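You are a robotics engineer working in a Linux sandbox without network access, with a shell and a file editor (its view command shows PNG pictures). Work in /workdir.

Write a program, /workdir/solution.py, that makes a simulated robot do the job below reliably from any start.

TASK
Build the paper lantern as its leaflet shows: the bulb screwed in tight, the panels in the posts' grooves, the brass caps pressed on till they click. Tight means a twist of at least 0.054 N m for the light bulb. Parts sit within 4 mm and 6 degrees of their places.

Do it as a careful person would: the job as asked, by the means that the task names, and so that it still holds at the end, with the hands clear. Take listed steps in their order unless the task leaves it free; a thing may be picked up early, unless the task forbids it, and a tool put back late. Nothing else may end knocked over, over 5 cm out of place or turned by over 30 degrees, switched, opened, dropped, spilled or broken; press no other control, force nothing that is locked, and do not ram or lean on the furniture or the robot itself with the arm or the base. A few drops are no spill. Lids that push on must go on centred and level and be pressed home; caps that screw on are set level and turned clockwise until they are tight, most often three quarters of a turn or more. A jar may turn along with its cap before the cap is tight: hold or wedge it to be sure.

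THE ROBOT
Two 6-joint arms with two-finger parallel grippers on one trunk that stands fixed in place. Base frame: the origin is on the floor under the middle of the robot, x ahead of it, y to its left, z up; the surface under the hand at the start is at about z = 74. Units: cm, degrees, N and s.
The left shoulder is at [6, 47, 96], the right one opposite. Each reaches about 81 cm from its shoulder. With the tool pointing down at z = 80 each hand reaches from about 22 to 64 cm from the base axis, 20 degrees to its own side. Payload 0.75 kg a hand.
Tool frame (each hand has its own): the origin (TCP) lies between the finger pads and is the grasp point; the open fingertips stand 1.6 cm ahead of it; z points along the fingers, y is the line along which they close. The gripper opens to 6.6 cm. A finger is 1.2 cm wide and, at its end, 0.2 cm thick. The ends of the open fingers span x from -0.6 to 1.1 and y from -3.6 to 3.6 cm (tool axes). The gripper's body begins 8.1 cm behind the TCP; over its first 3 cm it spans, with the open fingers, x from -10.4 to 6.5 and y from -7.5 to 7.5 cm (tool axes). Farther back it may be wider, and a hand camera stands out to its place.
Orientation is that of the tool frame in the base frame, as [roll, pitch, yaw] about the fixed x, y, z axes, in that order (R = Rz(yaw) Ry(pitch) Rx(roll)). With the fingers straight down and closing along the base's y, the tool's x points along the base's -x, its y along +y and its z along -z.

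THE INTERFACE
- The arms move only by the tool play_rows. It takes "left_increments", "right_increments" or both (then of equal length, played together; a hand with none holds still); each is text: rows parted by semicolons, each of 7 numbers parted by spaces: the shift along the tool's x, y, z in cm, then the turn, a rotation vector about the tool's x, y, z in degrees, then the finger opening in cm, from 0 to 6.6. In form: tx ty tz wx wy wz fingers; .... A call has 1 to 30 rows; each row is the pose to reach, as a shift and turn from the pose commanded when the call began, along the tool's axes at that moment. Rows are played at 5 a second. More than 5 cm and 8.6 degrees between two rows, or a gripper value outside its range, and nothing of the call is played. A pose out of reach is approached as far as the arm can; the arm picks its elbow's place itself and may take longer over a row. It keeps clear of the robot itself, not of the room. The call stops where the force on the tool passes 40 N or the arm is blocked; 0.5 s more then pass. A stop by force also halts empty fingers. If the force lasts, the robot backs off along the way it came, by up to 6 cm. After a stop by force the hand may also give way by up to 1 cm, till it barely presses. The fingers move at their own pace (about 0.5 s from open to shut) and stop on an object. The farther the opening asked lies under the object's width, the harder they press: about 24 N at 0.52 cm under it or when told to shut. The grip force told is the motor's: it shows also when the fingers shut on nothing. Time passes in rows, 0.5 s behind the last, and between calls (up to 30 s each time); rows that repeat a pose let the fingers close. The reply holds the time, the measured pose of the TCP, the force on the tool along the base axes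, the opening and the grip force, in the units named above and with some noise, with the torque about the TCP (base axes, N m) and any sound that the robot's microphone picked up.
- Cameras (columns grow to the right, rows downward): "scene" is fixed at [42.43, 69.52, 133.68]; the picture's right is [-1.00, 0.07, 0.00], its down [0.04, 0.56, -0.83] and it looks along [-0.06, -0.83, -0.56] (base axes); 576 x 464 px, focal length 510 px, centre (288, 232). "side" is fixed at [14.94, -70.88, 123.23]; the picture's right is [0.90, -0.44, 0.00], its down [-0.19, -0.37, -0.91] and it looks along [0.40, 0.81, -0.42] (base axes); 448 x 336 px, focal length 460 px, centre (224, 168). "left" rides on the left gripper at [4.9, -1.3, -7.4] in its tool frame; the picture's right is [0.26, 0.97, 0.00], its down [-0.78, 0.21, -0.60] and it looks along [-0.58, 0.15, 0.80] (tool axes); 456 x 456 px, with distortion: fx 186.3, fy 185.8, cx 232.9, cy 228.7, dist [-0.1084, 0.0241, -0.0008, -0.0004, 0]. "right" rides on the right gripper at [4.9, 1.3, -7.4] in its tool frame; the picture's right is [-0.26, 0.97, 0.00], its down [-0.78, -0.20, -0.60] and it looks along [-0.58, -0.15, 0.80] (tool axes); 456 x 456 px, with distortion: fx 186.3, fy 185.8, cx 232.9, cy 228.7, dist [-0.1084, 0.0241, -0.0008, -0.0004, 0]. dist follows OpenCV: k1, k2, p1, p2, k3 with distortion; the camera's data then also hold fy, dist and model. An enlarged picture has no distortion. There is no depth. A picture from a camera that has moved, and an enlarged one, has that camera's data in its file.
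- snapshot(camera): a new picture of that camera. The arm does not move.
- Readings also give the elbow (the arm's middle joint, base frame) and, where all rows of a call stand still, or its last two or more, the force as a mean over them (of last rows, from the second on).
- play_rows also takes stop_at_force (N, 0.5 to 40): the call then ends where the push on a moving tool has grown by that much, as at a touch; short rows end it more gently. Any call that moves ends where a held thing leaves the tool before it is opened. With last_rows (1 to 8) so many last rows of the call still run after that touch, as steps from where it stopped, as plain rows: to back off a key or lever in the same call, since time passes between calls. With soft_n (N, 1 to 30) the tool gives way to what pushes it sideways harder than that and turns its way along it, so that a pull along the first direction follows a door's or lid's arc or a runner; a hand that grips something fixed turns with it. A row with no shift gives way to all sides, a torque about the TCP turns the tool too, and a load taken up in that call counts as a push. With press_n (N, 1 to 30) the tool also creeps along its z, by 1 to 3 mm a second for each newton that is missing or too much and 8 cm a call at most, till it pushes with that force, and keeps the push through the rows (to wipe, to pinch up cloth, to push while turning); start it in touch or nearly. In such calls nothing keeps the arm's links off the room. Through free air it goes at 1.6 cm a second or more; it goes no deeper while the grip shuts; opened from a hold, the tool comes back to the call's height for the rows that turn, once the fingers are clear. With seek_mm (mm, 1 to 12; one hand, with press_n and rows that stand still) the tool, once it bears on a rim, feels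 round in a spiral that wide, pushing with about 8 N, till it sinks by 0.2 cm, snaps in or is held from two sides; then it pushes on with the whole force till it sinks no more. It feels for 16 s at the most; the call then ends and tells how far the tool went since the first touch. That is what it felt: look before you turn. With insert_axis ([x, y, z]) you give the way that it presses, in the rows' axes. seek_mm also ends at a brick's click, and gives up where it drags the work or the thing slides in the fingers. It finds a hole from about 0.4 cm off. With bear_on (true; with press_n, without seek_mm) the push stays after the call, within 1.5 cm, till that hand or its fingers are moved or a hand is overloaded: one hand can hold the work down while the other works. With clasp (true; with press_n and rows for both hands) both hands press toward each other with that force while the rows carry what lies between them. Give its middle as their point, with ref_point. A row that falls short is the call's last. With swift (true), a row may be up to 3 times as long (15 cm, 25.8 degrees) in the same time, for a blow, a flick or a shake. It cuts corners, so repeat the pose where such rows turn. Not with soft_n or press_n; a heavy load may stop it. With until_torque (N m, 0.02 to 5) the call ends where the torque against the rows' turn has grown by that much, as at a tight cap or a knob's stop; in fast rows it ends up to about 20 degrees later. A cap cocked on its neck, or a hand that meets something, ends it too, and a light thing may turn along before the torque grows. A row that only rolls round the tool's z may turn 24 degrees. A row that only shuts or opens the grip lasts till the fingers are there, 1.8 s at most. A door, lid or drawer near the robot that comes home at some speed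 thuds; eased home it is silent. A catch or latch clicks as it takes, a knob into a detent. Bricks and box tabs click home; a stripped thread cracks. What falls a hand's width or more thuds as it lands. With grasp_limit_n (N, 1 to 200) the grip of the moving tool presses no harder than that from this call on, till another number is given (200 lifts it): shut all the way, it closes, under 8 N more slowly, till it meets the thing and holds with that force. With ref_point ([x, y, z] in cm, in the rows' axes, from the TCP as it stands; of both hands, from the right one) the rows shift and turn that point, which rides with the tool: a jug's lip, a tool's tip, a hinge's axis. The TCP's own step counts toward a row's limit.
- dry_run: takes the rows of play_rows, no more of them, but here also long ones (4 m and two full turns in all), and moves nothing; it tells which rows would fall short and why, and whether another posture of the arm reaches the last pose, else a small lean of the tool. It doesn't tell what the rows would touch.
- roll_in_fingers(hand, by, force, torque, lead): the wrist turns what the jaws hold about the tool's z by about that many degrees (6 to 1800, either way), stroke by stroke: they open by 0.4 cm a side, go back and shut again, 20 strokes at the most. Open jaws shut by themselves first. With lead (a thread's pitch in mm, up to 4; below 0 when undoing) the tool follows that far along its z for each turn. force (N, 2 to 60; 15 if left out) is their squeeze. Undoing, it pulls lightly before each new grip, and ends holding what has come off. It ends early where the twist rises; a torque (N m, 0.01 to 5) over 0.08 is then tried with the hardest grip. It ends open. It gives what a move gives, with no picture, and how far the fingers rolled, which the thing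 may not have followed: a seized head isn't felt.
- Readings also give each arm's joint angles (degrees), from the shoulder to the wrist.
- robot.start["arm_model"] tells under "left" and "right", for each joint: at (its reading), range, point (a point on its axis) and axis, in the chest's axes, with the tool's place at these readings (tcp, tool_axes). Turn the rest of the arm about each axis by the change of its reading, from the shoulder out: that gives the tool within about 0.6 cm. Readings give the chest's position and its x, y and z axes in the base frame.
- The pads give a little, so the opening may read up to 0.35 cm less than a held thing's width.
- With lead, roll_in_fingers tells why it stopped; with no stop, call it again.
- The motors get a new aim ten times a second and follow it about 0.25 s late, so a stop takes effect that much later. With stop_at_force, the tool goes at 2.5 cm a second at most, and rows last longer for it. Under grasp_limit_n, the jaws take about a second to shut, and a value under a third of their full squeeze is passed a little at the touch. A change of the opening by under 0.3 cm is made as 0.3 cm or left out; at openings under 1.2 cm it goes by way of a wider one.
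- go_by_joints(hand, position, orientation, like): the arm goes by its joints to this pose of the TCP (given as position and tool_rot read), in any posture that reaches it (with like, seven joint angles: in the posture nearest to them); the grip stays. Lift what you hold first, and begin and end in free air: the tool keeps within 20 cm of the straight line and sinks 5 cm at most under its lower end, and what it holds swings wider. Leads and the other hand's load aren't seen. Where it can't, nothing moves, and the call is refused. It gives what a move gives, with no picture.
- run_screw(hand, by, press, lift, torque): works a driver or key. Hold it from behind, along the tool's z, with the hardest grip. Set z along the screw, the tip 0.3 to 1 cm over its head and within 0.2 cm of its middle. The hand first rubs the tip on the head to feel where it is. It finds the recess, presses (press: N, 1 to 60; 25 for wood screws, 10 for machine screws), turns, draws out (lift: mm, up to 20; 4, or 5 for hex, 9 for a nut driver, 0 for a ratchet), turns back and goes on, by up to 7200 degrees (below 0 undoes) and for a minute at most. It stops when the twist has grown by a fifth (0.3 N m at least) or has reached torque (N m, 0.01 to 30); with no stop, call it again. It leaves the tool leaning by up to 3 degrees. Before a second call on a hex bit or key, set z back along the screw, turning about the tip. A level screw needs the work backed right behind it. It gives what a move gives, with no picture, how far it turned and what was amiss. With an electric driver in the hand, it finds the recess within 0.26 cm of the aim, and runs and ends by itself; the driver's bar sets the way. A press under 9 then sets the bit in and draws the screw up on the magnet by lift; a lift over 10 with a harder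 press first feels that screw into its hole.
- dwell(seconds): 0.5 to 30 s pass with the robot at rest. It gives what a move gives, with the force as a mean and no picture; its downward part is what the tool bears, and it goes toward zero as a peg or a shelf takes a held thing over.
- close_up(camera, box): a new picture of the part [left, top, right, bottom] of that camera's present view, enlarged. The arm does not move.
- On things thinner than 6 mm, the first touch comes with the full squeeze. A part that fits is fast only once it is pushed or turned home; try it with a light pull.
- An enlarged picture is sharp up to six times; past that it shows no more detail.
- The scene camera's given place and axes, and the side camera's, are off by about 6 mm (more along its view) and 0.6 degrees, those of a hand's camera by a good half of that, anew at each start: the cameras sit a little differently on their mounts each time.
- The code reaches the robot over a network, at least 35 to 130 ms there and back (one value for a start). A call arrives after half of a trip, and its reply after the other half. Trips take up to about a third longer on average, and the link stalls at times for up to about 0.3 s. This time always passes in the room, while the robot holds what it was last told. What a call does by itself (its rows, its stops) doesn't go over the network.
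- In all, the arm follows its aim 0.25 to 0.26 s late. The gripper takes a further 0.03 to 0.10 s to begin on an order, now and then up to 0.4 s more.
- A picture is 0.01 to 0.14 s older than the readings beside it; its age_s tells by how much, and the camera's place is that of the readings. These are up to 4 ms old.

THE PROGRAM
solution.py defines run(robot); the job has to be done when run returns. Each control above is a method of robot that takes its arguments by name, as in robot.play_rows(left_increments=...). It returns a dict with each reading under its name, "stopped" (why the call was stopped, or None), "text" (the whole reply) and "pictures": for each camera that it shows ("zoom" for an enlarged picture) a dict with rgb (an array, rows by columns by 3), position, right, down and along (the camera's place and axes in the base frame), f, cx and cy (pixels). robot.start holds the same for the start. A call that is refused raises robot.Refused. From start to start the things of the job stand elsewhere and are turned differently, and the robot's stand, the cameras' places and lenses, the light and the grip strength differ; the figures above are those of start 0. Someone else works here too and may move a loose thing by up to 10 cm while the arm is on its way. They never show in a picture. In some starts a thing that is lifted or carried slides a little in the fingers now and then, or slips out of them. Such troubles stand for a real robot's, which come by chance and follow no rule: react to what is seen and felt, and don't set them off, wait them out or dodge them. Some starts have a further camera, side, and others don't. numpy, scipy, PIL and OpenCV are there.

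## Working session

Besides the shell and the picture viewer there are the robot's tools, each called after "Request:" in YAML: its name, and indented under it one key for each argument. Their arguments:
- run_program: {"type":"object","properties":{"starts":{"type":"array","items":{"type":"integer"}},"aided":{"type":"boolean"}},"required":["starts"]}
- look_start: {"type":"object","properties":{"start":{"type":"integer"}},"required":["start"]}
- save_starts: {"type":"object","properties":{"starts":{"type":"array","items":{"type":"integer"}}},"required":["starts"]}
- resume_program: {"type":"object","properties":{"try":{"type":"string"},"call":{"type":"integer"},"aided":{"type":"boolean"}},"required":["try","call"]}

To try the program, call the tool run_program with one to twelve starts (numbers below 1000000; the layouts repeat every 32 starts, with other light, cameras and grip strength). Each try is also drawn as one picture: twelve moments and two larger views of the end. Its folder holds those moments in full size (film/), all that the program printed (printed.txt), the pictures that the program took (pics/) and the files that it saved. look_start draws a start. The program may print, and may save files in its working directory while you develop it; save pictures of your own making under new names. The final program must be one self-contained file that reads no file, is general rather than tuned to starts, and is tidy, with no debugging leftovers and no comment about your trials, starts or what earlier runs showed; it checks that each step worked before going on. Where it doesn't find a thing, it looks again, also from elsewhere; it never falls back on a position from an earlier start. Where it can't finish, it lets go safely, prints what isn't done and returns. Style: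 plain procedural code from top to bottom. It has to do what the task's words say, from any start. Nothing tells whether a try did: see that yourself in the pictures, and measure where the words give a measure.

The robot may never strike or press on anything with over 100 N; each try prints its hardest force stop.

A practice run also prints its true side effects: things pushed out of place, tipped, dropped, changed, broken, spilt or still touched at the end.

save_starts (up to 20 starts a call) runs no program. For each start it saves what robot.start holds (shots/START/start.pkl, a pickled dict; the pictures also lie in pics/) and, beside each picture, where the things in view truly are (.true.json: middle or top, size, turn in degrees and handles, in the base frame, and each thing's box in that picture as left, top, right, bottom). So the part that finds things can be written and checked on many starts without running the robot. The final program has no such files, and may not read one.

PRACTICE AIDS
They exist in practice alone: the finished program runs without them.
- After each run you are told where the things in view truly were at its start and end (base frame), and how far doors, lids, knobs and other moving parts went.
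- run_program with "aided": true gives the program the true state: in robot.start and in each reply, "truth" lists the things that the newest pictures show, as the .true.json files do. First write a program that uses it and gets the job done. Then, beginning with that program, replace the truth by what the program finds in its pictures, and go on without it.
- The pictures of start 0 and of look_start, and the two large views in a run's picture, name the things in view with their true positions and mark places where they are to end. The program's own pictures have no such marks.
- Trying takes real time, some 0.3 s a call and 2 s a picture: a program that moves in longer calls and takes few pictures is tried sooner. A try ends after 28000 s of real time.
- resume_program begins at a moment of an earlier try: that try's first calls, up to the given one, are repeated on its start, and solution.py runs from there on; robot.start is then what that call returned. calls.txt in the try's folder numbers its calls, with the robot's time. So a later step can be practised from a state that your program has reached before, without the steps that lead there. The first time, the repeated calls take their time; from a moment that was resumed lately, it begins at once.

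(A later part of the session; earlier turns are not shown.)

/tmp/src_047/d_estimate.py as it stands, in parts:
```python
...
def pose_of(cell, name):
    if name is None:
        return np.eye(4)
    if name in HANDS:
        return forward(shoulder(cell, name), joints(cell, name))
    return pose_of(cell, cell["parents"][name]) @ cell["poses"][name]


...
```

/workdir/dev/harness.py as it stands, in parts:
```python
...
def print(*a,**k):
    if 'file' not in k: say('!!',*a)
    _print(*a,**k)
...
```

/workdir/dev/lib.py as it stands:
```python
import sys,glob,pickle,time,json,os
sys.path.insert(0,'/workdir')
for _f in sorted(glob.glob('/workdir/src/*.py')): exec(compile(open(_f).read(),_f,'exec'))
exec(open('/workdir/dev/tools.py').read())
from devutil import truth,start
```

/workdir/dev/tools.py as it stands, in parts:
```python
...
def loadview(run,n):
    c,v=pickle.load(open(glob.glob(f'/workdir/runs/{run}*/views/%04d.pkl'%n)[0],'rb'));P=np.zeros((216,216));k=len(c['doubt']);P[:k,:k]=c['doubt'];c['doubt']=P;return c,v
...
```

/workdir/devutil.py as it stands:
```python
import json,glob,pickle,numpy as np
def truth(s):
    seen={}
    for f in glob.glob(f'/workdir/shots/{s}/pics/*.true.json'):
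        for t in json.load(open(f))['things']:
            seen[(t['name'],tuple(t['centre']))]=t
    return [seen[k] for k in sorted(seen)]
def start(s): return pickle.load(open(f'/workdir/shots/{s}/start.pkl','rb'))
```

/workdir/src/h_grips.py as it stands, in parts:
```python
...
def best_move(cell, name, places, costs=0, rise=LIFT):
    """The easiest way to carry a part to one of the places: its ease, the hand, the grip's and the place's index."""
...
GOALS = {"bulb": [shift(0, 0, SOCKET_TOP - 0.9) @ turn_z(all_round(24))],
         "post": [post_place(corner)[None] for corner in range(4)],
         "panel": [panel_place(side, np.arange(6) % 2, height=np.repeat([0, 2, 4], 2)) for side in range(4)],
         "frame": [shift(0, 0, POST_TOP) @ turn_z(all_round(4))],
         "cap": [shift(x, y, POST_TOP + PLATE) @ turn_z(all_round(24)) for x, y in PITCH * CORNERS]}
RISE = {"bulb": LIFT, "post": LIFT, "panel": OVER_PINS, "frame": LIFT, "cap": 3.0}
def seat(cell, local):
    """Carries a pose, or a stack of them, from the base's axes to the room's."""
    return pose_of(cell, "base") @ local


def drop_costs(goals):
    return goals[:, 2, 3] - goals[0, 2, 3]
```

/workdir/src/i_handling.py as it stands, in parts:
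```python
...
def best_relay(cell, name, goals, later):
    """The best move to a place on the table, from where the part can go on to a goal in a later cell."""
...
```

```bash
cd /workdir && sed -n 1,210p src/h_grips.py && sed -n 195,320p src/i_handling.py
```

```text
# ---------------------------------------------------------------- ways to hold the parts
# A grip is a pose of the tool in the part's axes. A part that is taken askew turns as the fingers
# shut, so each grip has a second pose for when it is held. Ease is the opposite of cost.

BACK, SPARE, LIFT = 4.5, 0.9, 4.5
LAST_RESORT = 15.0
SLANT = {"bulb": 0.55, "panel": 0.3, "frame": 0.55, "cap": 0.12}


def grip_set(kind, grips, cost, width, squeeze=200, held=None):
    body = [(grips, np.concatenate([body_boxes(hand) for hand in HANDS]))]
    keep = gaps(body, box_list([(np.eye(4), SHAPES[kind]["boxes"])])) > 0.7
    return {"taken": grips[keep], "held": (grips if held is None else held)[keep], "cost": cost[keep],
            "width": (width + 0 * cost)[keep], "squeeze": squeeze}


def base_grips():
    azimuth, lean = combinations(all_round(24), np.array([0, 15, 30, 45, 57]) * DEG)
    low_edge = FINGER_TIP * np.cos(lean) + 0.6 * np.sin(lean)
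    grips = shift(0, 0, BASE_TOP + 0.4 + low_edge) @ tool_turn(azimuth, lean) @ shift(-0.3, 0, 0)
    grips[:, :2, 3] -= 0.5 * grips[:, :2, 2]
    return grip_set("base", grips, (lean / (35 * DEG)) ** 2, 3.15)


def post_grips():
    height, azimuth, lean = combinations([8, 9.5, 11, 12.5, 14], all_round(4), np.arange(-60, 71, 10) * DEG)
    cost = ((height - 9) / 4) ** 2 + ((np.abs(lean) - 40 * DEG) / (30 * DEG)) ** 2 + 1.0 * (lean <= 0)
    return grip_set("post", shift(0, 0, height) @ tool_turn(azimuth, lean) @ shift(-0.3, 0, 0), cost, 1.6)


def panel_grips():
    """Grips on the top rail. The deep ones are preferred, as they still hold a panel that slides a little."""
    along, depth, azimuth, lean = combinations(np.arange(-3.75, 3.8, 0.75), [0.3, 1.3], all_round(2),
                                               np.arange(-70, 71, 10) * DEG)
    grips = turn_z(azimuth) @ shift(along, 0, PANEL_HEIGHT - depth) @ tool_turn(0, lean) @ shift(-0.3, 0, 0)
    cost = (along / 3.5) ** 2 + (lean / (60 * DEG)) ** 2 + 0.5 * (lean < -20 * DEG) + 3 * (depth < 1)
    return grip_set("panel", grips, cost, 0.5)


def frame_grips():
    azimuth, lean, skew = combinations(all_round(2), np.arange(-30, 61, 10) * DEG, np.arange(-30, 31, 15) * DEG)
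    middle, grips = shift(0, 0, HANDLE_TOP - 0.6), tool_turn(azimuth, lean) @ shift(-0.3, 0, 0)
    cost = ((lean - 15 * DEG) / (35 * DEG)) ** 2 + LAST_RESORT * (skew != 0)
    return grip_set("frame", middle @ turn_x(skew) @ grips, cost, 1.22 + 1.4 * np.abs(skew), held=middle @ grips)


def round_grips(kind, heights, pulls, skews):
    """Grips all round a body of revolution; and, for one that lies, grips that are askew to it."""
    leans = np.arange(-130, 131, 10) * DEG
    sideways = all_round(24)[np.abs(np.sin(all_round(24))) < SLANT[kind]]
    height, azimuth, lean, skew = np.c_[combinations(heights, all_round(24), leans, [0]),
                                        combinations(heights, sideways, leans, np.array(skews) * DEG)]
    width = 2 * np.interp(height + 0.5, *SHAPES[kind]["profile"].T[::-1]) + 2 * np.abs(skew)
    grips = tool_turn(azimuth, lean) @ shift(-0.3, 0, -np.interp(height, heights, pulls))
    return shift(0, 0, height), skew, grips, width


def cap_grips():
    middle, skew, grips, width = round_grips("cap", [1.3], [0.95], np.r_[-120:-14:15, 15:121:15])
    endways = np.abs(skew) > 50 * DEG
    return grip_set("cap", middle @ turn_x(skew) @ grips, (wrap(skew, np.pi / 2) / (20 * DEG)) ** 2 + 2 * endways,
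                    np.where(endways, 2.7 + 0.4 * np.abs(np.cos(skew)), width),
                    held=middle @ turn_x(endways * np.sign(skew) * np.pi / 2) @ grips)


def bulb_grips():
    middle, skew, grips, width = round_grips("bulb", [1.0, 2.5, 3.9, 5.3], [0.9, 0.65, 0.45, 0.4], [-30, -15, 15, 30])
    cost = (skew / (15 * DEG)) ** 2 + ((middle[:, 2, 3] - 4.8) / 2.5) ** 2
    return grip_set("bulb", middle @ turn_x(skew) @ grips, cost, width, 12)


GRIPS = {"base": base_grips(), "post": post_grips(), "panel": panel_grips(), "frame": frame_grips(),
         "cap": cap_grips(), "bulb": bulb_grips()}


def clearance(cell, hand, tools, opening, fixed):
    """The room that an arm has at these tool poses. The fingertips may come right down to the table."""
    base = shoulder(cell, hand)
    bodies = arm_bodies(hand, link_poses(base, posture(base, tools)), opening)
    lowered = np.concatenate([shift(0, 0, -0.8) @ fixed[0][:1], fixed[0][1:]]), fixed[1]
    return np.minimum(gaps(bodies[:-2], fixed, 2.0) - 0.5, gaps(bodies[-2:], lowered, 1.5))


def reach_ease(cell, hand, tools, rise, least_elbow):
    """How far from the limits of its joints an arm is at these tool poses, above them and behind them."""
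    qs = posture(shoulder(cell, hand), np.array([tools, shift(0, 0, rise) @ tools, tools @ shift(0, 0, -BACK)]))
    bend = np.minimum(joint_room(qs), qs[..., 2] - least_elbow).min(0) / DEG
    lean = np.arccos(np.clip(-tools[..., 2, 2], -1, 1)) / DEG
    costs = (np.maximum(15 - bend, 0) / 8) ** 2 + (lean / 70) ** 4 + LAST_RESORT * ((bend < 1) | (lean > 78))
    return np.where((bend > -2) & (lean < 82), -costs, -np.inf)


def passing_room(cell, hand, name, tools, widths, rise, most):
    """The least room that an arm has as it comes to and leaves each of the first so many different tool poses."""
    keys = (tools.reshape(-1, 16) @ np.sin(np.arange(1, 17) ** 2) + widths).round(10)
    _, first, same_as = np.unique(keys, return_index=True, return_inverse=True)
    fixed, free = room(cell, [name]), np.full(len(first), -1.0)
    free[np.argsort(first)[:most]] = 1.5
    for up, back in ((0, 0), (0, 0.5), (0, 1), (0.33, 0), (0.66, 0), (1, 0)):
        left = first[free > -0.3]
        if len(left):
            passing = shift(0, 0, up * rise) @ tools[left] @ shift(0, 0, -back * BACK)
            here = clearance(cell, hand, passing, widths[left] + SPARE * (up == 0), fixed)
            free[same_as[left]] = np.minimum(free[same_as[left]], here)
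    return free[same_as]


def ease(cell, hand, name, places, state, before, rise=LIFT, most=1200):
    """For each place of a part and each grip, how easily a hand comes and goes there, added to an ease before.

    Only the most promising at each place are tried for room; with most = 0, what stands in the way is disregarded.
    """
    grips, widths = GRIPS[kind_of(name)][state], GRIPS[kind_of(name)]["width"]
    if holder_of(cell, name):
        grips, widths = inverse(cell["poses"][name])[None], np.array([cell["arms"][hand]["width"]])
    result = np.zeros((len(places), len(grips))) + before
    slant, down = np.abs(places[:, 2, :3] @ grips[:, :3, 1].T), places[:, 2, :3] @ grips[:, :3, 2].T < -0.2
    level = slant < (0.6 if len(grips) == 1 else SLANT.get(kind_of(name), 0.12))
    place, grip = np.nonzero(np.isfinite(result) & down & level)
    batches = np.array_split(np.array([place, grip]), len(place) // 5000 + 1, axis=1)
    least_elbow = 25 * DEG if state == "taken" else 35 * DEG
    reach = np.concatenate([reach_ease(cell, hand, places[at] @ grips[by], rise, least_elbow) for at, by in batches])
    score = result[place, grip] + reach - (slant[place, grip] / 0.25) ** 2
    best = np.lexsort((-score, place))
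    best = best[np.isfinite(score[best])]
    rank = np.arange(len(best)) - np.searchsorted(place[best], place[best])
    best = best[np.argsort(2 * np.log1p(rank) - score[best])][:30 * most or None]
    free = np.full(len(best), 1.5)
    if most:
        free = passing_room(cell, hand, name, places[place[best]] @ grips[grip[best]], widths[grip[best]], rise, most)
    best, free = best[free > -0.3], free[free > -0.3]
    result[:] = -np.inf
    result[place[best], grip[best]] = score[best] - (np.maximum(1.2 - free, 0) / 0.6) ** 2 - LAST_RESORT * (free < 0.1)
    return result


def as_if_loose(cell, name):
    return dict(cell, parents={**cell["parents"], name: None})


def lift_for(cell, name):
    """How far a part has to be lifted to be free."""
    return RISE[kind_of(name)] if cell["parents"][name] == "base" else LIFT


def ease_of_taking(cell, hand, name):
    """For each grip, how easily a hand takes a part where it is. Grips like those tried before count less."""
    if holder_of(cell, name):
        return np.array([0 if holder_of(cell, name) == hand else -np.inf])
    grips, pose = GRIPS[kind_of(name)], pose_of(cell, name)
    repeats = sum(np.linalg.norm((pose @ grips["taken"] - tool) * (3, 3, 3, 1), axis=(1, 2)) < 2
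                  for by, tool in cell["tried"] if by == hand and np.linalg.norm((tool - pose)[:3, 3]) < 15)
    return ease(cell, hand, name, pose[None], "taken", -grips["cost"] - 3 * repeats, lift_for(cell, name))[0]


def best_move(cell, name, places, costs=0, rise=LIFT):
    """The easiest way to carry a part to one of the places: its ease, the hand, the grip's and the place's index."""
    moves = []
    for hand in HANDS:
        before = ease_of_taking(cell, hand, name) - np.reshape(costs, (-1, 1))
        scores = ease(cell, hand, name, places, "held", before, rise)
        place, grip = np.unravel_index(np.argmax(scores), scores.shape)
        moves.append((scores[place, grip], hand, grip, place))
    return max(moves, key=lambda move: move[0])


# ---------------------------------------------------------------- where the parts belong, in the base's axes

GROOVE_TOP = POST_TOP - BASE_TOP
OVER_PINS = GROOVE_TOP + 2.6
BULB_TIGHT, BULB_LEAD = 3.04, 0.28


def post_place(corner):
    """A post at a corner, its grooves facing its neighbours."""
    return shift(*PITCH * CORNERS[corner], HOLE_FLOOR) @ turn_z(np.pi + corner * np.pi / 2)


def panel_place(side, flip=0, along=0, across=0, height=0, swing=0, end=1):
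    """A panel on a side. One of its ends is shifted toward its post and outward; the other swings out."""
    return (turn_z(side * np.pi / 2) @ shift(end * (PANEL_HALF + along), PITCH + across, BASE_TOP + height)
            @ turn_z(-end * swing) @ shift(-end * PANEL_HALF, 0, 0) @ turn_z(flip * np.pi))


# In the leaflet's order: for each seat of a kind, the poses at which a hand may let go of the part.
GOALS = {"bulb": [shift(0, 0, SOCKET_TOP - 0.9) @ turn_z(all_round(24))],
         "post": [post_place(corner)[None] for corner in range(4)],
         "panel": [panel_place(side, np.arange(6) % 2, height=np.repeat([0, 2, 4], 2)) for side in range(4)],
         "frame": [shift(0, 0, POST_TOP) @ turn_z(all_round(4))],
         "cap": [shift(x, y, POST_TOP + PLATE) @ turn_z(all_round(24)) for x, y in PITCH * CORNERS]}
RISE = {"bulb": LIFT, "post": LIFT, "panel": OVER_PINS, "frame": LIFT, "cap": 3.0}


def seat(cell, local):
    """Carries a pose, or a stack of them, from the base's axes to the room's."""
    return pose_of(cell, "base") @ local


def drop_costs(goals):
    return goals[:, 2, 3] - goals[0, 2, 3]
    lift(cell, hand, LIFT)


def table_spots(cell, step):
    """Points of the table before the leaflets that things may be put on."""
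    return apply(pose_of(cell, "racks"), grid_points(np.arange(-5, 27, step), np.arange(-39, 9, step), [0]))


def resting_places(cell, name, margin, count):
    """Some poses at which a part may be put down from above, a margin away from everything else."""
    rests = RESTS.get(kind_of(name), turn_z(all_round(12)))
    places = (shift(*table_spots(cell, 1.5).T)[:, None] @ rests).reshape(-1, 4, 4)
    places = cell["random"].permutation(places)[:5 * count]
    fixed = box_list(cell["scenery"] + loose_bodies(cell, [name]) + cell["reserved"])
    way_down = [(shift(0, 0, up) @ places, shape_of(name)["boxes"]) for up in (0, 3)]
    return places[gaps(way_down, fixed, margin + 0.1) > margin][:count]


def onward_ease(cell, name, places, goals, worth, rise):
    """For each of the places, how easily a part gets from there to one of the goals, each of which has a worth."""
    loose, before, results = as_if_loose(cell, name), worth[:, None] - GRIPS[kind_of(name)]["cost"], []
    for hand in HANDS:
        at_goal = ease(loose, hand, name, goals, "held", before, rise, 2000).max(0)
        results.append(ease(loose, hand, name, places, "taken", at_goal, most=3000).max(1))
    return np.max(results, 0) - RELAY_COST


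def best_relay(cell, name, goals, later):
    """The best move to a place on the table, from where the part can go on to a goal in a later cell."""
    best, taking = (-np.inf, None, None, None), [ease_of_taking(cell, hand, name) for hand in HANDS]
    for margin, count, further in ((4, 300, 0), (2.5, 500, 0), (1.5, 800, 1), (1, 1200, 2)):
        enough = best[0] > np.max(taking) - (3 + further) * RELAY_COST or np.max(taking) == -np.inf
        places = [] if enough else resting_places(cell, name, margin, count)
        if len(places):
            putting = np.array([ease(cell, hand, name, places, "held", before, most=2000)
                                for hand, before in zip(HANDS, taking)])
            worth = onward_ease(later, name, places, goals, np.zeros(len(goals)), RISE[kind_of(name)])
            for _ in range(further):
                worth = np.maximum(worth, onward_ease(later, name, places, places, worth - RELAY_COST, LIFT))
            near_edge = np.maximum(TABLE_EDGE + 11 - (inverse(pose_of(cell, "racks")) @ places)[:, 0, 3], 0)
            scores = putting + (worth - near_edge / 4)[:, None]
            hand, k, grip = np.unravel_index(np.argmax(scores), scores.shape)
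            best = max(best, (scores[hand, k, grip], HANDS[hand], grip, places[k]), key=lambda move: move[0])
    return best


def best_regrip(cell, name, goals):
    """The best place on the table to stand a held post or panel on, and the grip near the present one to change to."""
    hand, grips, loose = holder_of(cell, name), GRIPS[kind_of(name)], as_if_loose(cell, name)
    change, places = cell["poses"][name] @ grips["taken"], resting_places(cell, name, 2.5, 400)
    near = (np.linalg.norm(change[:, :3, 3], axis=1) < 2.5) & (change[:, 1, 1] > 0.9)
    before = np.where(near, -grips["cost"], -np.inf) - drop_costs(goals)[:, None]
    at_goal = ease(loose, hand, name, goals, "held", before, RISE[kind_of(name)]).max(0)
    scores = ease(loose, hand, name, places, "taken", ease(cell, hand, name, places, "held", 0) + at_goal)
    k, grip = np.unravel_index(np.argmax(scores), scores.shape)
    return scores[k, grip] - 2 * RELAY_COST, hand, grip, places[k]


def relay_guess(cell, names, goals):
    """For each part, seat and hand that takes the part, a guess at the ease by way of the table.

    It is harder where the hand has to change, which it cannot for a part that does not rest on the table.
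    """
    loose, kind = as_if_loose(cell, names[0]), kind_of(names[0])
    taking = np.array([[ease_of_taking(cell, hand, name).max() for hand in HANDS] for name in names])
    setting = np.array([[ease(loose, hand, names[0], places, "held", -GRIPS[kind]["cost"], RISE[kind]).max()
                         for hand in HANDS] for places in goals])
    costs = (2 * RELAY_COST, 5 * RELAY_COST) if kind in RESTS else (LAST_RESORT + 2 * RELAY_COST, np.inf)
    return (taking[:, None, :, None] + setting[:, None] - np.where(np.eye(2), *costs)).max(3)


def room_at(cell, hand, goals):
    """For each goal of the held part, how much room the hand and its joints would have there."""
    tools = tool_for(cell, hand, goals)
    return np.minimum(clearance(cell, hand, tools, cell["arms"][hand]["width"], room(cell)),
                      10 * joint_room(posture(shoulder(cell, hand), tools)))


def fetch(cell, name, goals):
    """Takes a part so that it can be brought to one of the goals, if need be by way of a place on the table.

    Gives the hand that has it and the goal's index.
    """
    kind = kind_of(name)
    for _ in range(10):
        locate_lost(cell)
        holder = holder_of(cell, name)
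        score, hand, grip, goal = best_move(cell, name, goals, drop_costs(goals), RISE[kind])
        relay, passable = (-np.inf,), holder and room_at(cell, holder, goals).max() > -0.2
        if kind in RESTS and score < -1.5 * RELAY_COST:
            relay = best_relay(cell, name, goals, cell)
        elif holder and score < -LAST_RESORT and cell["regripped"].count(name) < (2 if passable else 8):
            relay = best_regrip(cell, name, goals)
        elif not holder and score < -LAST_RESORT:
            guess, taker = max(zip(relay_guess(cell, [name], [goals])[0, 0], HANDS))
            relay = guess, taker, np.argmax(ease_of_taking(cell, taker, name))
        if holder and relay[0] > score and kind in RESTS:
            put_down(cell, holder, relay[3])
        elif holder and relay[0] > score:
            regrip(cell, holder, *relay[2:])
        elif holder and score > -np.inf:
            return holder, goal
        elif holder:
            insist(passable, f"{name} is held so that it cannot be put anywhere")
            return holder, np.argmax(room_at(cell, holder, goals))
        else:
            score, hand, grip = max((score, hand, grip), relay[:3], key=lambda move: move[0])
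            insist(score > -np.inf, f"{name} is out of reach")
            pick_up(cell, hand, name, grip)
    raise RuntimeError(f"{name} cannot be brought to its place")
```

```bash
cd /workdir && cat src/j_steps.py src/l_job.py
```

```text
# ---------------------------------------------------------------- the bulb

def depth_at(cell, name, place):
    """How far the origin of a part lies below a place."""
    return -(inverse(place) @ pose_of(cell, name))[2, 3]


def set_bulb(cell, name, _):
    hand, k = fetch(cell, name, seat(cell, GOALS["bulb"][0]))
    goal = GOALS["bulb"][0][k]
    bring_over(cell, hand, seat(cell, goal), 4)
    for attempt in range(5):
        line_up(cell, hand, "base", [(0, 0, 0)], 0.08, afresh=attempt > 0)
        hover(cell, hand, shift(0, 0, 1.4) @ seat(cell, goal), 0.15)
        ease_in(cell, hand, (seat(cell, goal), -2 * Z))
        line_up(cell, hand, "base", [(0, 0, 0)], 0.15)
        offset = (inverse(seat(cell, goal)) @ pose_of(cell, name))[:3, 3]
        if offset[2] < 0.45 and np.hypot(*offset[:2]) < 1.2:
            let_go(cell, hand, goal, doubt(0.1, 4), "base")
            return
        ease_in(cell, hand, (shift(0, 0, 3) @ seat(cell, goal), 0 * Z))
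    raise RuntimeError("the bulb does not go into its socket")


def free_stroke(cell, hand, place):
    """The longest turn of the wrist, upright over a place, that has room: its angle and the tool's first pose."""
    rolls = np.arange(-150, 151, 10) * DEG
    qs = posture(shoulder(cell, hand), place @ tool_turn(0, 0)) + np.zeros((len(rolls), 1))
    qs[:, 5] = rolls
    tools = forward(shoulder(cell, hand), qs)
    free = (joint_room(qs) > 0) & (clearance(cell, hand, shift(0, 0, -1.2) @ tools, 5.4, room(cell, ["bulb"])) > 0.8)
    length, _, first = max((np.argmin(np.r_[free[k:k + 19], False]), -abs(k - 6), k) for k in range(len(rolls)))
    return (length - 1) * 10 * DEG, tools[first]


def roll_wrist(cell, hand, angle, hold=0):
    """Turns the last joint alone. Gives the robot's reply."""
    angles = np.r_[np.linspace(0, angle, int(abs(angle) / (15 * DEG)) + 2)[1:], [angle] * hold]
    return play(cell, hand, cell["arms"][hand]["aim"] + np.outer(angles, np.eye(6)[5]))


def turn_bulb(cell, hand, stroke):
    """One stroke, in short steps where the thread may end. Tells whether the bulb held against the fingers.

    The hand bears down while it turns; otherwise the thread would lift the base and turn it along.
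    """
    arm = cell["arms"][hand]
    arm.update(goal=joints(cell, hand), trim=np.zeros(6))
    push(cell, hand, [(pose_of(cell, hand), -3 * Z)])
    first, width, felt = arm["aim"][5], arm["width"], 0
    step = (cell["poses"]["bulb"][2, 3] - BULB_TIGHT - 0.15) / BULB_LEAD * 2 * np.pi
    while felt < 2 and first + stroke - arm["aim"][5] > 2 * DEG:
        step = min(max(step, 20 * DEG) if not felt else 6 * DEG, first + stroke - arm["aim"][5])
        reply = roll_wrist(cell, hand, step, hold=1)
        slipped = bool(reply["stopped"]) or arm["width"] < width - 0.35
        felt, step = 2 * slipped + (felt + 1) * (reply[hand + "_ft_torque"][2] > 0.11), 0
    eased = arm["aim"] + give(cell, hand, link_poses(shoulder(cell, hand), joints(cell, hand)), 4 * Z)
    play(cell, hand, eased[None])
    set_fingers(cell, hand, 5.4)
    roll_wrist(cell, hand, first - arm["aim"][5])
    return felt >= 2


def screw_bulb(cell):
    """Turns the bulb stroke by stroke, till it is down on its socket and the wrist feels it hold."""
    locate_lost(cell)
    if "bulb" not in cell["fitted"].values():
        return
    over = shift(*apply(pose_of(cell, "bulb"), (0, 0, 5.6)))
    hand = max(HANDS, key=lambda hand: free_stroke(cell, hand, over)[0] + joint_room(
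        posture(shoulder(cell, hand), over @ tool_turn(0, 0)) * (1, 1, 1, 1, 1, 0)))
    stroke, tool = free_stroke(cell, hand, over)
    insist(stroke > 0, "there is no room to turn the bulb")
    reach_for(cell, hand, "bulb", inverse(pose_of(cell, "bulb")) @ tool, 3.6)
    holds, idle = 0, 0
    for _ in range(int(14 * np.pi / stroke)):
        tool[:3, 3] = apply(pose_of(cell, "bulb"), (0, 0, 5.4))
        miss = pose_of(cell, hand)[:3, 3] - tool[:3, 3]
        if np.hypot(*miss[:2]) > 0.2 or abs(miss[2]) > 0.5:
            settle(cell, hand, tool, 0.2, tries=2)
        set_fingers(cell, hand, 0, grasp_limit_n=min(12 + 2 * idle, 16))
        insist(cell["arms"][hand]["width"] > 2.5, "the bulb is not between the fingers")
        holds = (holds + 1) * turn_bulb(cell, hand, stroke)
        loosen(cell, "base", doubt((0.1, 0.1, 0), (0, 0, 3)))
        loosen(cell, "bulb", doubt((0.02, 0.02, 0.2), (1.5, 1.5, 0)))
        seen = sharpen(cell, "bulb", "base", [(0, 0, 7)], 0.06, ["base", "bulb"])
        if seen["base"] == 0 and not find_turned(cell):
            lose(cell, "base")
        insist(seen["bulb"] and not cell["lost"], "the bulb is not seen on the base")
        above = cell["poses"]["bulb"][2, 3] - BULB_TIGHT
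        idle += above < 0.1
        if holds and above < 0.14 * holds:
            go_straight(cell, hand, shift(0, 0, BACK) @ pose_of(cell, hand))
            return
    raise RuntimeError("the bulb does not get tight")


# ---------------------------------------------------------------- the posts

def tipped_post(hole, side, inset, height):
    """A post that leans toward one corner of its hole, its lowest point inset from that corner and at a height."""
    lowest = np.r_[0.8 * side, 0]
    lean = from_twist(np.r_[0, 0, 0, 8 * DEG * unit(np.cross(Z, lowest))])
    return hole @ shift(*(0.8 - inset) * side, height) @ lean @ shift(*-lowest)


def tipping_sides(cell, hand, hole):
    """The two corners of a hole that lie toward the hand, the one that leaves the arm more room first."""
    toward = CORNERS[np.argsort(CORNERS @ (inverse(hole) @ tool_for(cell, hand, hole))[:2, 2])[:2]]
    tools = tool_for(cell, hand, np.array([tipped_post(hole, side, 0.3, 1.6) for side in toward]))
    bend = joint_room(posture(shoulder(cell, hand), tools))
    free = clearance(cell, hand, tools, 1.6, room(cell)) + np.minimum(10 * bend, 1)
    return toward[np.argsort(-free)[[0, int(free.min() > 0.5)]]]


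def set_post(cell, name, corner):
    """Dips a corner of the post's foot into the hole, draws it into the hole's corner and rights the post there."""
    for attempt in range(8):
        hand, _ = fetch(cell, name, seat(cell, GOALS["post"][corner]))
        hole = seat(cell, post_place(corner))
        bring_over(cell, hand, hole, 5)
        side = tipping_sides(cell, hand, hole)[attempt % 2]
        go_straight(cell, hand, tool_for(cell, hand, tipped_post(hole, side, 0.3, 3)), hold=1)
        line_up(cell, hand, "base", [(0, 0, 0)], 0.06, afresh=attempt > 0)
        hole = seat(cell, post_place(corner))
        draw = hole[:3, :2] @ unit(side)
        hover(cell, hand, tipped_post(hole, side, 0.3, 2.5))
        ease_in(cell, hand, (tipped_post(hole, side, 0.25, 1.85), -0.8 * Z),
                (tipped_post(hole, side, 0, 1.6), 0.8 * draw - 1.2 * Z))
        ease_in(cell, hand, (shift(0, 0, 1.5) @ hole, 0.4 * draw - 1.5 * Z))
        if depth_at(cell, name, hole) > -1.65:
            ease_in(cell, hand, (shift(0, 0, 0.8) @ hole, -1.5 * Z))
        if depth_at(cell, name, hole) > -1.2:
            ease_in(cell, hand, (hole, -3 * Z))
            line_up(cell, hand, "base", [(0, 0, 0)], 0.15)
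            offset = pose_of(cell, name) - seat(cell, post_place(corner))
            if np.hypot(*offset[:2, 3]) < 0.9 and abs(offset[2, 3]) < 0.4:
                let_go(cell, hand, post_place(corner), doubt((0.03, 0.03, 0.1), (0.7, 0.7, 1)), "base")
                return
        ease_in(cell, hand, (shift(0, 0, 3.5 + depth_at(cell, name, hole)) @ pose_of(cell, name), 0 * Z))
    raise RuntimeError(f"{name} does not go into its hole")


# ---------------------------------------------------------------- the panels
# The grooves are hardly wider than a panel, but a post rocks in its hole and rights itself. So an
# edge of the panel tips a post over a little and slides along it, till the groove falls onto the edge.

PANEL_FEET = [(PANEL_HALF, 0, 0), (-PANEL_HALF, 0, 0)]
SWING = 11 * DEG
TO_AND_FRO = np.array([0, 1, -1, 0])


def rocking_posts(cell, corners):
    """The posts at these corners; they may have rocked since they were last seen."""
    posts = [cell["fitted"]["post", corner % 4] for corner in corners]
    for post in posts:
        loosen(cell, post, doubt((0.02, 0.02, 0), (0.8, 0.8, 1)))
    return posts


def in_grooves(cell, hand, side):
    """Whether both posts stand as close to the held panel as they can only with its edges in their grooves."""
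    posts = rocking_posts(cell, (side, side + 1))
    line_up(cell, hand, "base", PANEL_FEET, 0.06, posts)
    feet = apply(pose_of(cell, cell["arms"][hand]["holds"]), PANEL_FEET)
    return all(np.abs(apply(inverse(pose_of(cell, post)), feet)[:, :2]).max(1).min() < 0.74 for post in posts)


def slide_panel(cell, hand, side, flip, end, ways, pace):
    """Moves the held panel through some places at a side. Gives how far it then trails across its plane."""
    places = [seat(cell, panel_place(side, flip, *way, end)) for way in ways]
    ease_in(cell, hand, *[(place, 0 * Z) for place in places], pace=pace)
    return min(abs((inverse(places[-1]) @ pose_of(cell, cell["arms"][hand]["holds"]))[1, 3]), 0.25)


def latch_panel(cell, hand, side, flip, end, sweep, afresh):
    """Brings one edge into its groove from the side, swings the other in and lets the second post fall onto it."""
    low, slot = GROOVE_TOP - 1.2, (cell, hand, side, flip, end)
    bring_over(cell, hand, seat(cell, panel_place(side, flip, -0.6, 0, OVER_PINS, SWING, end)), 0.7)
    line_up(cell, hand, "base", PANEL_FEET, 0.08, rocking_posts(cell, (side, side + 1)), afresh)
    hover(cell, hand, seat(cell, panel_place(side, flip, -0.6, 0, GROOVE_TOP + 0.8, SWING, end)))
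    slide_panel(*slot, [(-0.6, 0, low, SWING)], 0.8)
    trail = slide_panel(*slot, [(0.1, across, low, SWING) for across in sweep * TO_AND_FRO], 0.25) / 2
    slide_panel(*slot, [(0.6, 0, low, SWING), (0.6, 0, low, 0)], 0.5)
    for height in (low, low - 1):
        trail = slide_panel(*slot, [(0, across, height, 0) for across in (sweep + trail) * TO_AND_FRO], 0.25)
        if in_grooves(cell, hand, side):
            return True
        if pose_of(cell, cell["arms"][hand]["holds"])[2, 2] < np.cos(6 * DEG):
            break
    return False


def height_over_base(cell, name):
    return apply(inverse(pose_of(cell, "base")) @ pose_of(cell, name), PANEL_FEET)[:, 2].min() - BASE_TOP


def lower_panel(cell, hand, side, goal):
    """Slides the panel down its grooves. Tells whether it has got so far that it can be let go of."""
    name = cell["arms"][hand]["holds"]
    for height in (8, 4, 0):
        place = seat(cell, shift(0, 0, max(BASE_TOP + height - goal[2, 3], 0)) @ goal)
        ease_in(cell, hand, (place, -Z * (height == 0)), pace=1.0)
        if depth_at(cell, name, place) < -0.7:
            ease_in(cell, hand, (shift(0, 0, -depth_at(cell, name, place)) @ place, 0 * Z))
            return in_grooves(cell, hand, side) and height_over_base(cell, name) < 5.5
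    return True


def leading_ends(cell, hand, side, flip):
    """The ends that the held panel can lead with, the one that leaves the joints more room first."""
    ends = np.array([1, -1])
    places = seat(cell, np.array([panel_place(side, flip, -0.6, 0, OVER_PINS, SWING, end) for end in ends]))
    bend = joint_room(posture(shoulder(cell, hand), tool_for(cell, hand, places)))
    return ends[np.argsort(-bend)[[0, int(bend.min() > 2 * DEG)]]]


def set_panel(cell, name, side):
    for attempt in range(6):
        hand, k = fetch(cell, name, seat(cell, GOALS["panel"][side]))
        flip = k % 2
        end, sweep = leading_ends(cell, hand, side, flip)[attempt // 2 % 2], 0.4 + 0.1 * (attempt % 2)
        latched = latch_panel(cell, hand, side, flip, end, sweep, attempt > 0)
        if latched and lower_panel(cell, hand, side, GOALS["panel"][side][k]):
            let_go(cell, hand, panel_place(side, flip), doubt((0.1, 0.05, 0.3), (0.7, 0.3, 0.3)), "base")
            return
        rise = OVER_PINS + 0.7 - height_over_base(cell, name)
        ease_in(cell, hand, (shift(0, 0, rise) @ pose_of(cell, name), 0 * Z), pace=1.0)
    raise RuntimeError(f"{name} does not go into its grooves")


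# ---------------------------------------------------------------- the top frame

FRAME_HOLES = np.c_[PITCH * CORNERS, np.zeros(4)]


def over_pins(cell, place, posts):
    """The place, shifted and turned to where the posts' pins really are."""
    tips = apply(inverse(place), [apply(pose_of(cell, post), (0, 0, POST_TIP)) for post in posts])[:, :2]
    holes = PITCH * np.sign(tips)
    twist = (holes[:, 0] * tips[:, 1] - holes[:, 1] * tips[:, 0]).sum() / (holes ** 2).sum()
    return place @ flat_pose(*tips.mean(0), twist, 0)


def set_top_frame(cell, name, _):
    hand, k = fetch(cell, name, seat(cell, GOALS["frame"][0]))
    goal = GOALS["frame"][0][k]
    bring_over(cell, hand, seat(cell, goal))
    for attempt in range(6):
        posts = rocking_posts(cell, range(4))
        line_up(cell, hand, "base", FRAME_HOLES, 0.07, posts, attempt > 0)
        place = over_pins(cell, seat(cell, goal), posts)
        hover(cell, hand, shift(0, 0, 2.7) @ place, 0.12, 4)
        ease_in(cell, hand, (shift(0, 0, 1.2) @ place, 0 * Z), pace=0.4)
        if depth_at(cell, name, place) > -1.7:
            ease_in(cell, hand, (place, -2 * Z), pace=0.5)
            line_up(cell, hand, "base", FRAME_HOLES, 0.15)
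            if np.abs(apply(inverse(seat(cell, goal)) @ pose_of(cell, name), FRAME_HOLES)[:, 2]).max() < 0.7:
                let_go(cell, hand, goal, doubt((0.2, 0.2, 0.1), (0.5, 0.5, 1.5)), "base")
                return
        ease_in(cell, hand, (shift(0, 0, 4) @ place, 0 * Z))
    raise RuntimeError("the frame does not go onto the pins")


# ---------------------------------------------------------------- the caps

def on_frame(cell, goal):
    """A cap's goal, shifted to the hole of the frame where that really is."""
    place = seat(cell, goal)
    holes = apply(pose_of(cell, "frame"), FRAME_HOLES + PLATE * Z)
    place[:3, 3] = holes[np.argmin(np.linalg.norm(holes - place[:3, 3], axis=1))]
    return place


def let_sway(cell):
    loosen(cell, "frame", doubt((0.15, 0.15, 0.01), (0.1, 0.1, 0.7)))


def set_cap(cell, name, corner):
    hand, k = fetch(cell, name, seat(cell, GOALS["cap"][corner]))
    goal = GOALS["cap"][corner][k]
    bring_over(cell, hand, seat(cell, goal), RISE["cap"])
    for attempt in range(6):
        let_sway(cell)
        line_up(cell, hand, "frame", [(0, 0, 0)], 0.06, afresh=attempt > 0)
        hover(cell, hand, shift(0, 0, 1.6) @ on_frame(cell, goal), 0.12, 4)
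        ease_in(cell, hand, (shift(0, 0, 0.5) @ on_frame(cell, goal), -1.5 * Z), pace=0.5)
        let_sway(cell)
        line_up(cell, hand, "frame", [(0, 0, 0)], 0.1)
        offset = pose_of(cell, name)[:3, 3] - on_frame(cell, goal)[:3, 3]
        if offset[2] < 0.6 and np.hypot(*offset[:2]) < 0.5:
            place = inverse(pose_of(cell, "frame")) @ shift(0, 0, 0.2) @ on_frame(cell, goal)
            let_go(cell, hand, place, doubt((0.06, 0.06, 0.15), 2), "frame")
            return
        ease_in(cell, hand, (shift(0, 0, RISE["cap"]) @ on_frame(cell, goal), 0 * Z))
    raise RuntimeError(f"{name} does not go onto its pin")


def pressing_pose(cell, name):
    """The hand, its pose and its opening with which the fingertips straddle a cap's knob.

    The hand leans only toward one of its fingers, so that the knob cannot slide out from between them.
    """
    azimuth, lean, roll = combinations(all_round(24), np.array([-7, 0, 7]) * DEG, np.arange(-45, 46, 7.5) * DEG)
    knob = apply(pose_of(cell, name), KNOB_HEIGHT * Z)
    spread = np.maximum(np.abs(roll), 22 * DEG) + cell["random"].uniform(0, 7 * DEG)
    behind = TIPS[2] + KNOB * np.cos(spread)
    tools = shift(*knob) @ tool_turn(azimuth, lean) @ turn_x(roll) @ shift(-TIPS[0], 0, -behind)
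    costs, options = (lean / (5 * DEG)) ** 2 + (roll / (20 * DEG)) ** 2 + cell["random"].uniform(0, 0.5, len(roll)), []
    for hand in HANDS:
        qs = posture(shoulder(cell, hand), tools)
        scores = reach_ease(cell, hand, tools, 1.5, 25 * DEG) - costs - joint_travel(cell, hand, qs) / 200
        for k in np.flatnonzero(np.isfinite(scores) & (clearance(cell, hand, tools, 1.6, room(cell, [name])) > 0.5)):
            bending = (torques(link_poses(shoulder(cell, hand), qs[k]), knob, 20 * Z) / STIFFNESS)[3:]
            options.append((scores[k] - np.linalg.norm(bending) / (2 * DEG), hand, k))
    insist(options, f"{name} is out of reach")
    _, hand, k = max(options)
    return hand, tools[k], 2 * KNOB * np.sin(spread[k])


def bear_on_cap(cell, name):
    """Presses on a cap with the fingertips, harder step by step and without drifting, till it snaps."""
    hand, tool, opening = pressing_pose(cell, name)
    grip, snaps = inverse(pose_of(cell, name)) @ tool, cell["snaps"]
    let_sway(cell)
    reach_for(cell, hand, name, grip @ shift(0, 0, -1), 0.5)
    set_fingers(cell, hand, opening)
    tool = pose_of(cell, name) @ grip
    push(cell, hand, [(tool, 1.5 * tool[:3, 2])], 0.5)
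    rest, against = apply(tool, TIPS), np.zeros(3)
    for force in range(5, 33, 3):
        stopped = push(cell, hand, [(shift(*against) @ tool, -force * Z)], 0.6)["stopped"]
        drift = apply(pose_of(cell, hand), TIPS) - rest
        if cell["snaps"] > snaps or stopped or drift[2] < -0.9:
            break
        against = np.clip(against - drift * (0.7, 0.7, 0), -1, 1)
    if drift[2] < -0.7:
        restate_aim(cell, hand)
    else:
        push(cell, hand, [(tool, 0 * Z)], 1.0)
    set_fingers(cell, hand, 2.6)
    go_straight(cell, hand, tool @ shift(0, 0, -3))


def cap_gap(cell, name):
    """Looks how high a cap stands over the frame."""
    cell["poses"][name] = shift(0, 0, PLATE + 0.1 - cell["poses"][name][2, 3]) @ cell["poses"][name]
    let_sway(cell)
    loosen(cell, name, doubt((0.02, 0.02, 0.15), 1))
    seen = sharpen(cell, name, "frame", [(0, 0, 0)], 0.025, ["frame", name], nearest_free_hand(cell, name), rounds=3)
    if seen[name] == 0:
        lose(cell, name)
    insist(not cell["lost"], f"{name} is not seen on its pin")
    return cell["poses"][name][2, 3] - PLATE


def press_caps(cell):
    """Presses on the caps till as many have been heard to snap as have been set, and they are seen to be down.

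    A knock on the frame may pop off caps that were fast, so where snaps are missing any of them is doubtful.
    """
    locate_lost(cell)
    caps = [name for (kind, _), name in cell["fitted"].items() if kind == "cap"]
    presses = dict.fromkeys(caps, 0)
    if not caps:
        return
    for attempt in range(4 + 3 * len(caps)):
        heard, name = cell["snaps"] >= len(caps), caps[-1]
        if attempt or heard:
            excess = {cap: cap_gap(cell, cap) - min(0.085 + 0.015 * count, 1 if heard else 0.09 * count - 0.1)
                      for cap, count in presses.items() if count or cap == name or not heard}
            name = max(excess, key=excess.get)
            if excess[name] < 0:
                cell["snaps"] = len(caps)
                return
        bear_on_cap(cell, name)
        presses[name] += 1
    raise RuntimeError("a cap has not clicked")


# ---------------------------------------------------------------- the job

SETTERS = {"bulb": set_bulb, "post": set_post, "panel": set_panel, "frame": set_top_frame, "cap": set_cap}
FASTENERS = {"bulb": screw_bulb, "cap": press_caps}


def park(cell):
    for hand in HANDS:
        travel(cell, hand, PARKED[hand], opening=None if cell["arms"][hand]["holds"] else 6.6)


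def find(cell, names):
    missing = find_parts(cell, [name for name in names if name not in cell["poses"]])
    insist(not missing, " and ".join(missing) + " not found")


def survey(cell):
    """Finds the kit, and learns from the base where the hands and the cameras really are."""
    persist(cell, find, ["base"])
    for camera in fixed_cameras(cell):
        look(cell, camera, ["base"], round_about(corners_of(cell, "base"), 3))
    persist(cell, find, ["racks"])
    fill_racks(cell)
    for hand in HANDS:
        persist(cell, calibrate, hand)
        travel(cell, hand, PARKED[hand])
    persist(cell, locate_racks)
    persist(cell, read_grooves)
    park(cell)
    persist(cell, check_places, ["base"])
    check_cameras(cell)
    persist(cell, find, KIT)


def easiest_order(cell, kind, names, seats):
    """The ease of fitting all these parts, and the part and the seat to begin with.

    Posts and panels that are fitted stand in the way of the next ones, so their order is thought through.
    Where it makes no odds, the posts that are far from the arms come first.
    """
    goals = [seat(cell, GOALS[kind][k]) for k in seats]
    moves = [[best_move(cell, name, places, drop_costs(places), RISE[kind]) for places in goals] for name in names]
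    eases = np.array([[max(move[0], -HOPELESS) for move in row] for row in moves])
    if eases.min() < (0 if kind in RESTS else -LAST_RESORT) and len(seats) > 1:
        eases = np.maximum(eases, relay_guess(cell, names, goals).max(2))
    hopes = {}
    for order in itertools.permutations(range(len(seats))):
        for pair in enumerate(order):
            hopes[pair] = max(hopes.get(pair, -np.inf), eases[range(len(names)), order].sum())
    best = (-np.inf,)
    for n, k in sorted(hopes, key=lambda pair: -10 * hopes[pair] - eases[pair] / 3 - (kind == "post") * np.linalg.norm(
            goals[pair[1]][0, :2, 3] - SHOULDER[moves[pair[0]][pair[1]][1]][:2, 3])):
        if kind in RESTS or len(seats) == 1:
            return hopes[n, k], names[n], seats[k]
        if hopes[n, k] > best[0] + 2:
            later = copy_of(cell)
            later["poses"][names[n]], later["parents"][names[n]] = GOALS[kind][seats[k]][0], "base"
            rest = easiest_order(later, kind, names[:n] + names[n + 1:], seats[:k] + seats[k + 1:])[0]
            best = max(best, (eases[n, k] + rest, names[n], seats[k]))
    return best


def open_seats(cell, kind):
    return [k for k in range(len(GOALS[kind])) if (kind, k) not in cell["fitted"]]


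def next_pair(cell, kind):
    """Which part to fit next, and at which seat. A part that has left its place keeps its seat."""
    names = [name for name in KIT if kind_of(name) == kind and name not in cell["fitted"].values()]
    for name in names:
        if cell["parents"][name] not in (None, "racks"):
            return name, cell["bound for"]
    _, name, cell["bound for"] = easiest_order(cell, kind, names, open_seats(cell, kind))
    return name, cell["bound for"]


def is_seated(cell, name, k):
    """Looks whether a part that has been let go of is at its seat. If it seems not to be, a hand looks again."""
    kind, parent, left_at = kind_of(name), cell["parents"][name], cell["poses"][name]
    for helper, tolerance in ((None, 0.1), (nearest_free_hand(cell, name), 0.04)):
        if helper:
            set_frame(cell, name, left_at, doubt(0.25, 2), parent)
        seen = sharpen(cell, name, parent, shape_of(name)["boxes"][0], tolerance, [parent, name], helper)[name]
        place = on_frame(cell, GOALS[kind][k][0]) if kind == "cap" else seat(cell, GOALS[kind][k][0])
        offset = inverse(place) @ pose_of(cell, name)
        aside, above = np.hypot(*offset[:2, 3]), abs(offset[2, 3])
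        if seen and aside < (0.6 if kind in LYING else 0.4) and above < (0.6 if helper or kind in LYING else 0.3) and (
                offset[2, 2] > np.cos(10 * DEG)):
            return True
    if not seen:
        lose(cell, name)
    return False


def fit_next(cell, kind):
    locate_lost(cell)
    if kind == "frame" and not holder_of(cell, kind):
        make_way(cell)
    name, k = next_pair(cell, kind)
    SETTERS[kind](cell, name, k)
    insist(is_seated(cell, name, k), f"{name} is not at its seat")
    cell["fitted"][kind, k] = name


def back_off(cell):
    """Opens empty hands and takes the hands out of close quarters."""
    for hand in HANDS:
        arm, tool = cell["arms"][hand], pose_of(cell, hand)
        if gaps(arm_at(cell, hand, joints(cell, hand)[None]), room(cell))[0] < 1:
            if not arm["holds"]:
                set_fingers(cell, hand, min(6.6, max(arm["opening"], arm["width"] + 1.2)))
            go_straight(cell, hand, shift(0, 0, 2) @ tool if arm["holds"] else tool @ shift(0, 0, -3))


def put_back(cell, kinds):
    """Puts a part of these kinds that a hand holds back where it came from."""
    for hand in HANDS:
        name = cell["arms"][hand]["holds"]
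        if name and kind_of(name) in kinds:
            pose, parent = cell["rested"][name]
            put_down(cell, hand, pose_of(cell, parent) @ pose)


def persist(cell, step, *arguments):
    """Does a step, and begins it again where it meets trouble. Gives what the step gives."""
    for attempt in range(7):
        try:
            set_scenery(cell)
            right_panels(cell)
            if attempt:
                back_off(cell)
            if attempt in (2, 4):
                put_back(cell, RESTS)
            if attempt in (3, 5):
                check_places(cell, on_table(cell))
            return step(cell, *arguments)
        except (RuntimeError, ValueError, cell["robot"].Refused) as trouble:
            print(f"Trouble: {trouble}.")
    raise RuntimeError("a step has failed again and again")


def fit_all(cell, kind):
    """Fits the parts of a kind, and makes the bulb and the caps fast. One that comes off is fitted again."""
    cell["snaps"] = 0
    for _ in range(len(GOALS[kind]) + 3):
        persist(cell, fit_next, kind)
        if kind in FASTENERS:
            persist(cell, FASTENERS[kind])
        if kind == "cap" and not open_seats(cell, kind):
            park(cell)
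            if cell["snaps"] < len(GOALS[kind]):
                persist(cell, press_caps)
        if not open_seats(cell, kind):
            return
    raise RuntimeError(f"a {kind} keeps coming off")


def build(cell, done):
    for hand in HANDS:
        restate_aim(cell, hand)
    set_scenery(cell)
    park(cell)
    survey(cell)
    site = take_site(cell)
    for kind in GOALS:
        fit_all(cell, kind)
        done.append(kind)
        if kind == "bulb":
            persist(cell, keep_site, site)


def run(robot):
    cell, done = start_cell(robot), []
    for stage, arguments in ((build, [done]), (put_back, [SHAPES]), (back_off, []), (park, [])):
        try:
            stage(cell, *arguments)
        except (RuntimeError, ValueError, LookupError, robot.Refused) as trouble:
            print(f"Stopped: {trouble}.")
    left = [kind for kind in GOALS if kind not in done]
    print("Not done: " + ", ".join(left) + "." if left else "The lantern is built.")
```

```bash
cd /workdir && cat > /tmp/t1.py <<'E'
exec(open('/workdir/dev/lib.py').read())
import time
cell,view=loadview('047_start130',497)
goals=seat(cell,GOALS['frame'][0])
t=time.time()
print(pose_of(cell,'frame')[:3,3], pose_of(cell,'base')[:3,3])
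print(best_move(cell,'frame',goals,drop_costs(goals),RISE['frame']), time.time()-t)
r=best_relay(cell,'frame',goals,cell); print(r[:3], None if r[3] is None else r[3][:3,3], time.time()-t)
E
python3 /tmp/t1.py
```

```text
[ 58.56 -13.44  74.  ] [44.8   6.61 74.01]
(np.float64(-20.50089875190637), 'right', np.int64(86), np.int64(2)) 0.021699905395507812
(np.float64(-21.146729938346986), 'right', np.int64(71)) [ 52.56 -14.44  74.06] 0.37024736404418945
```

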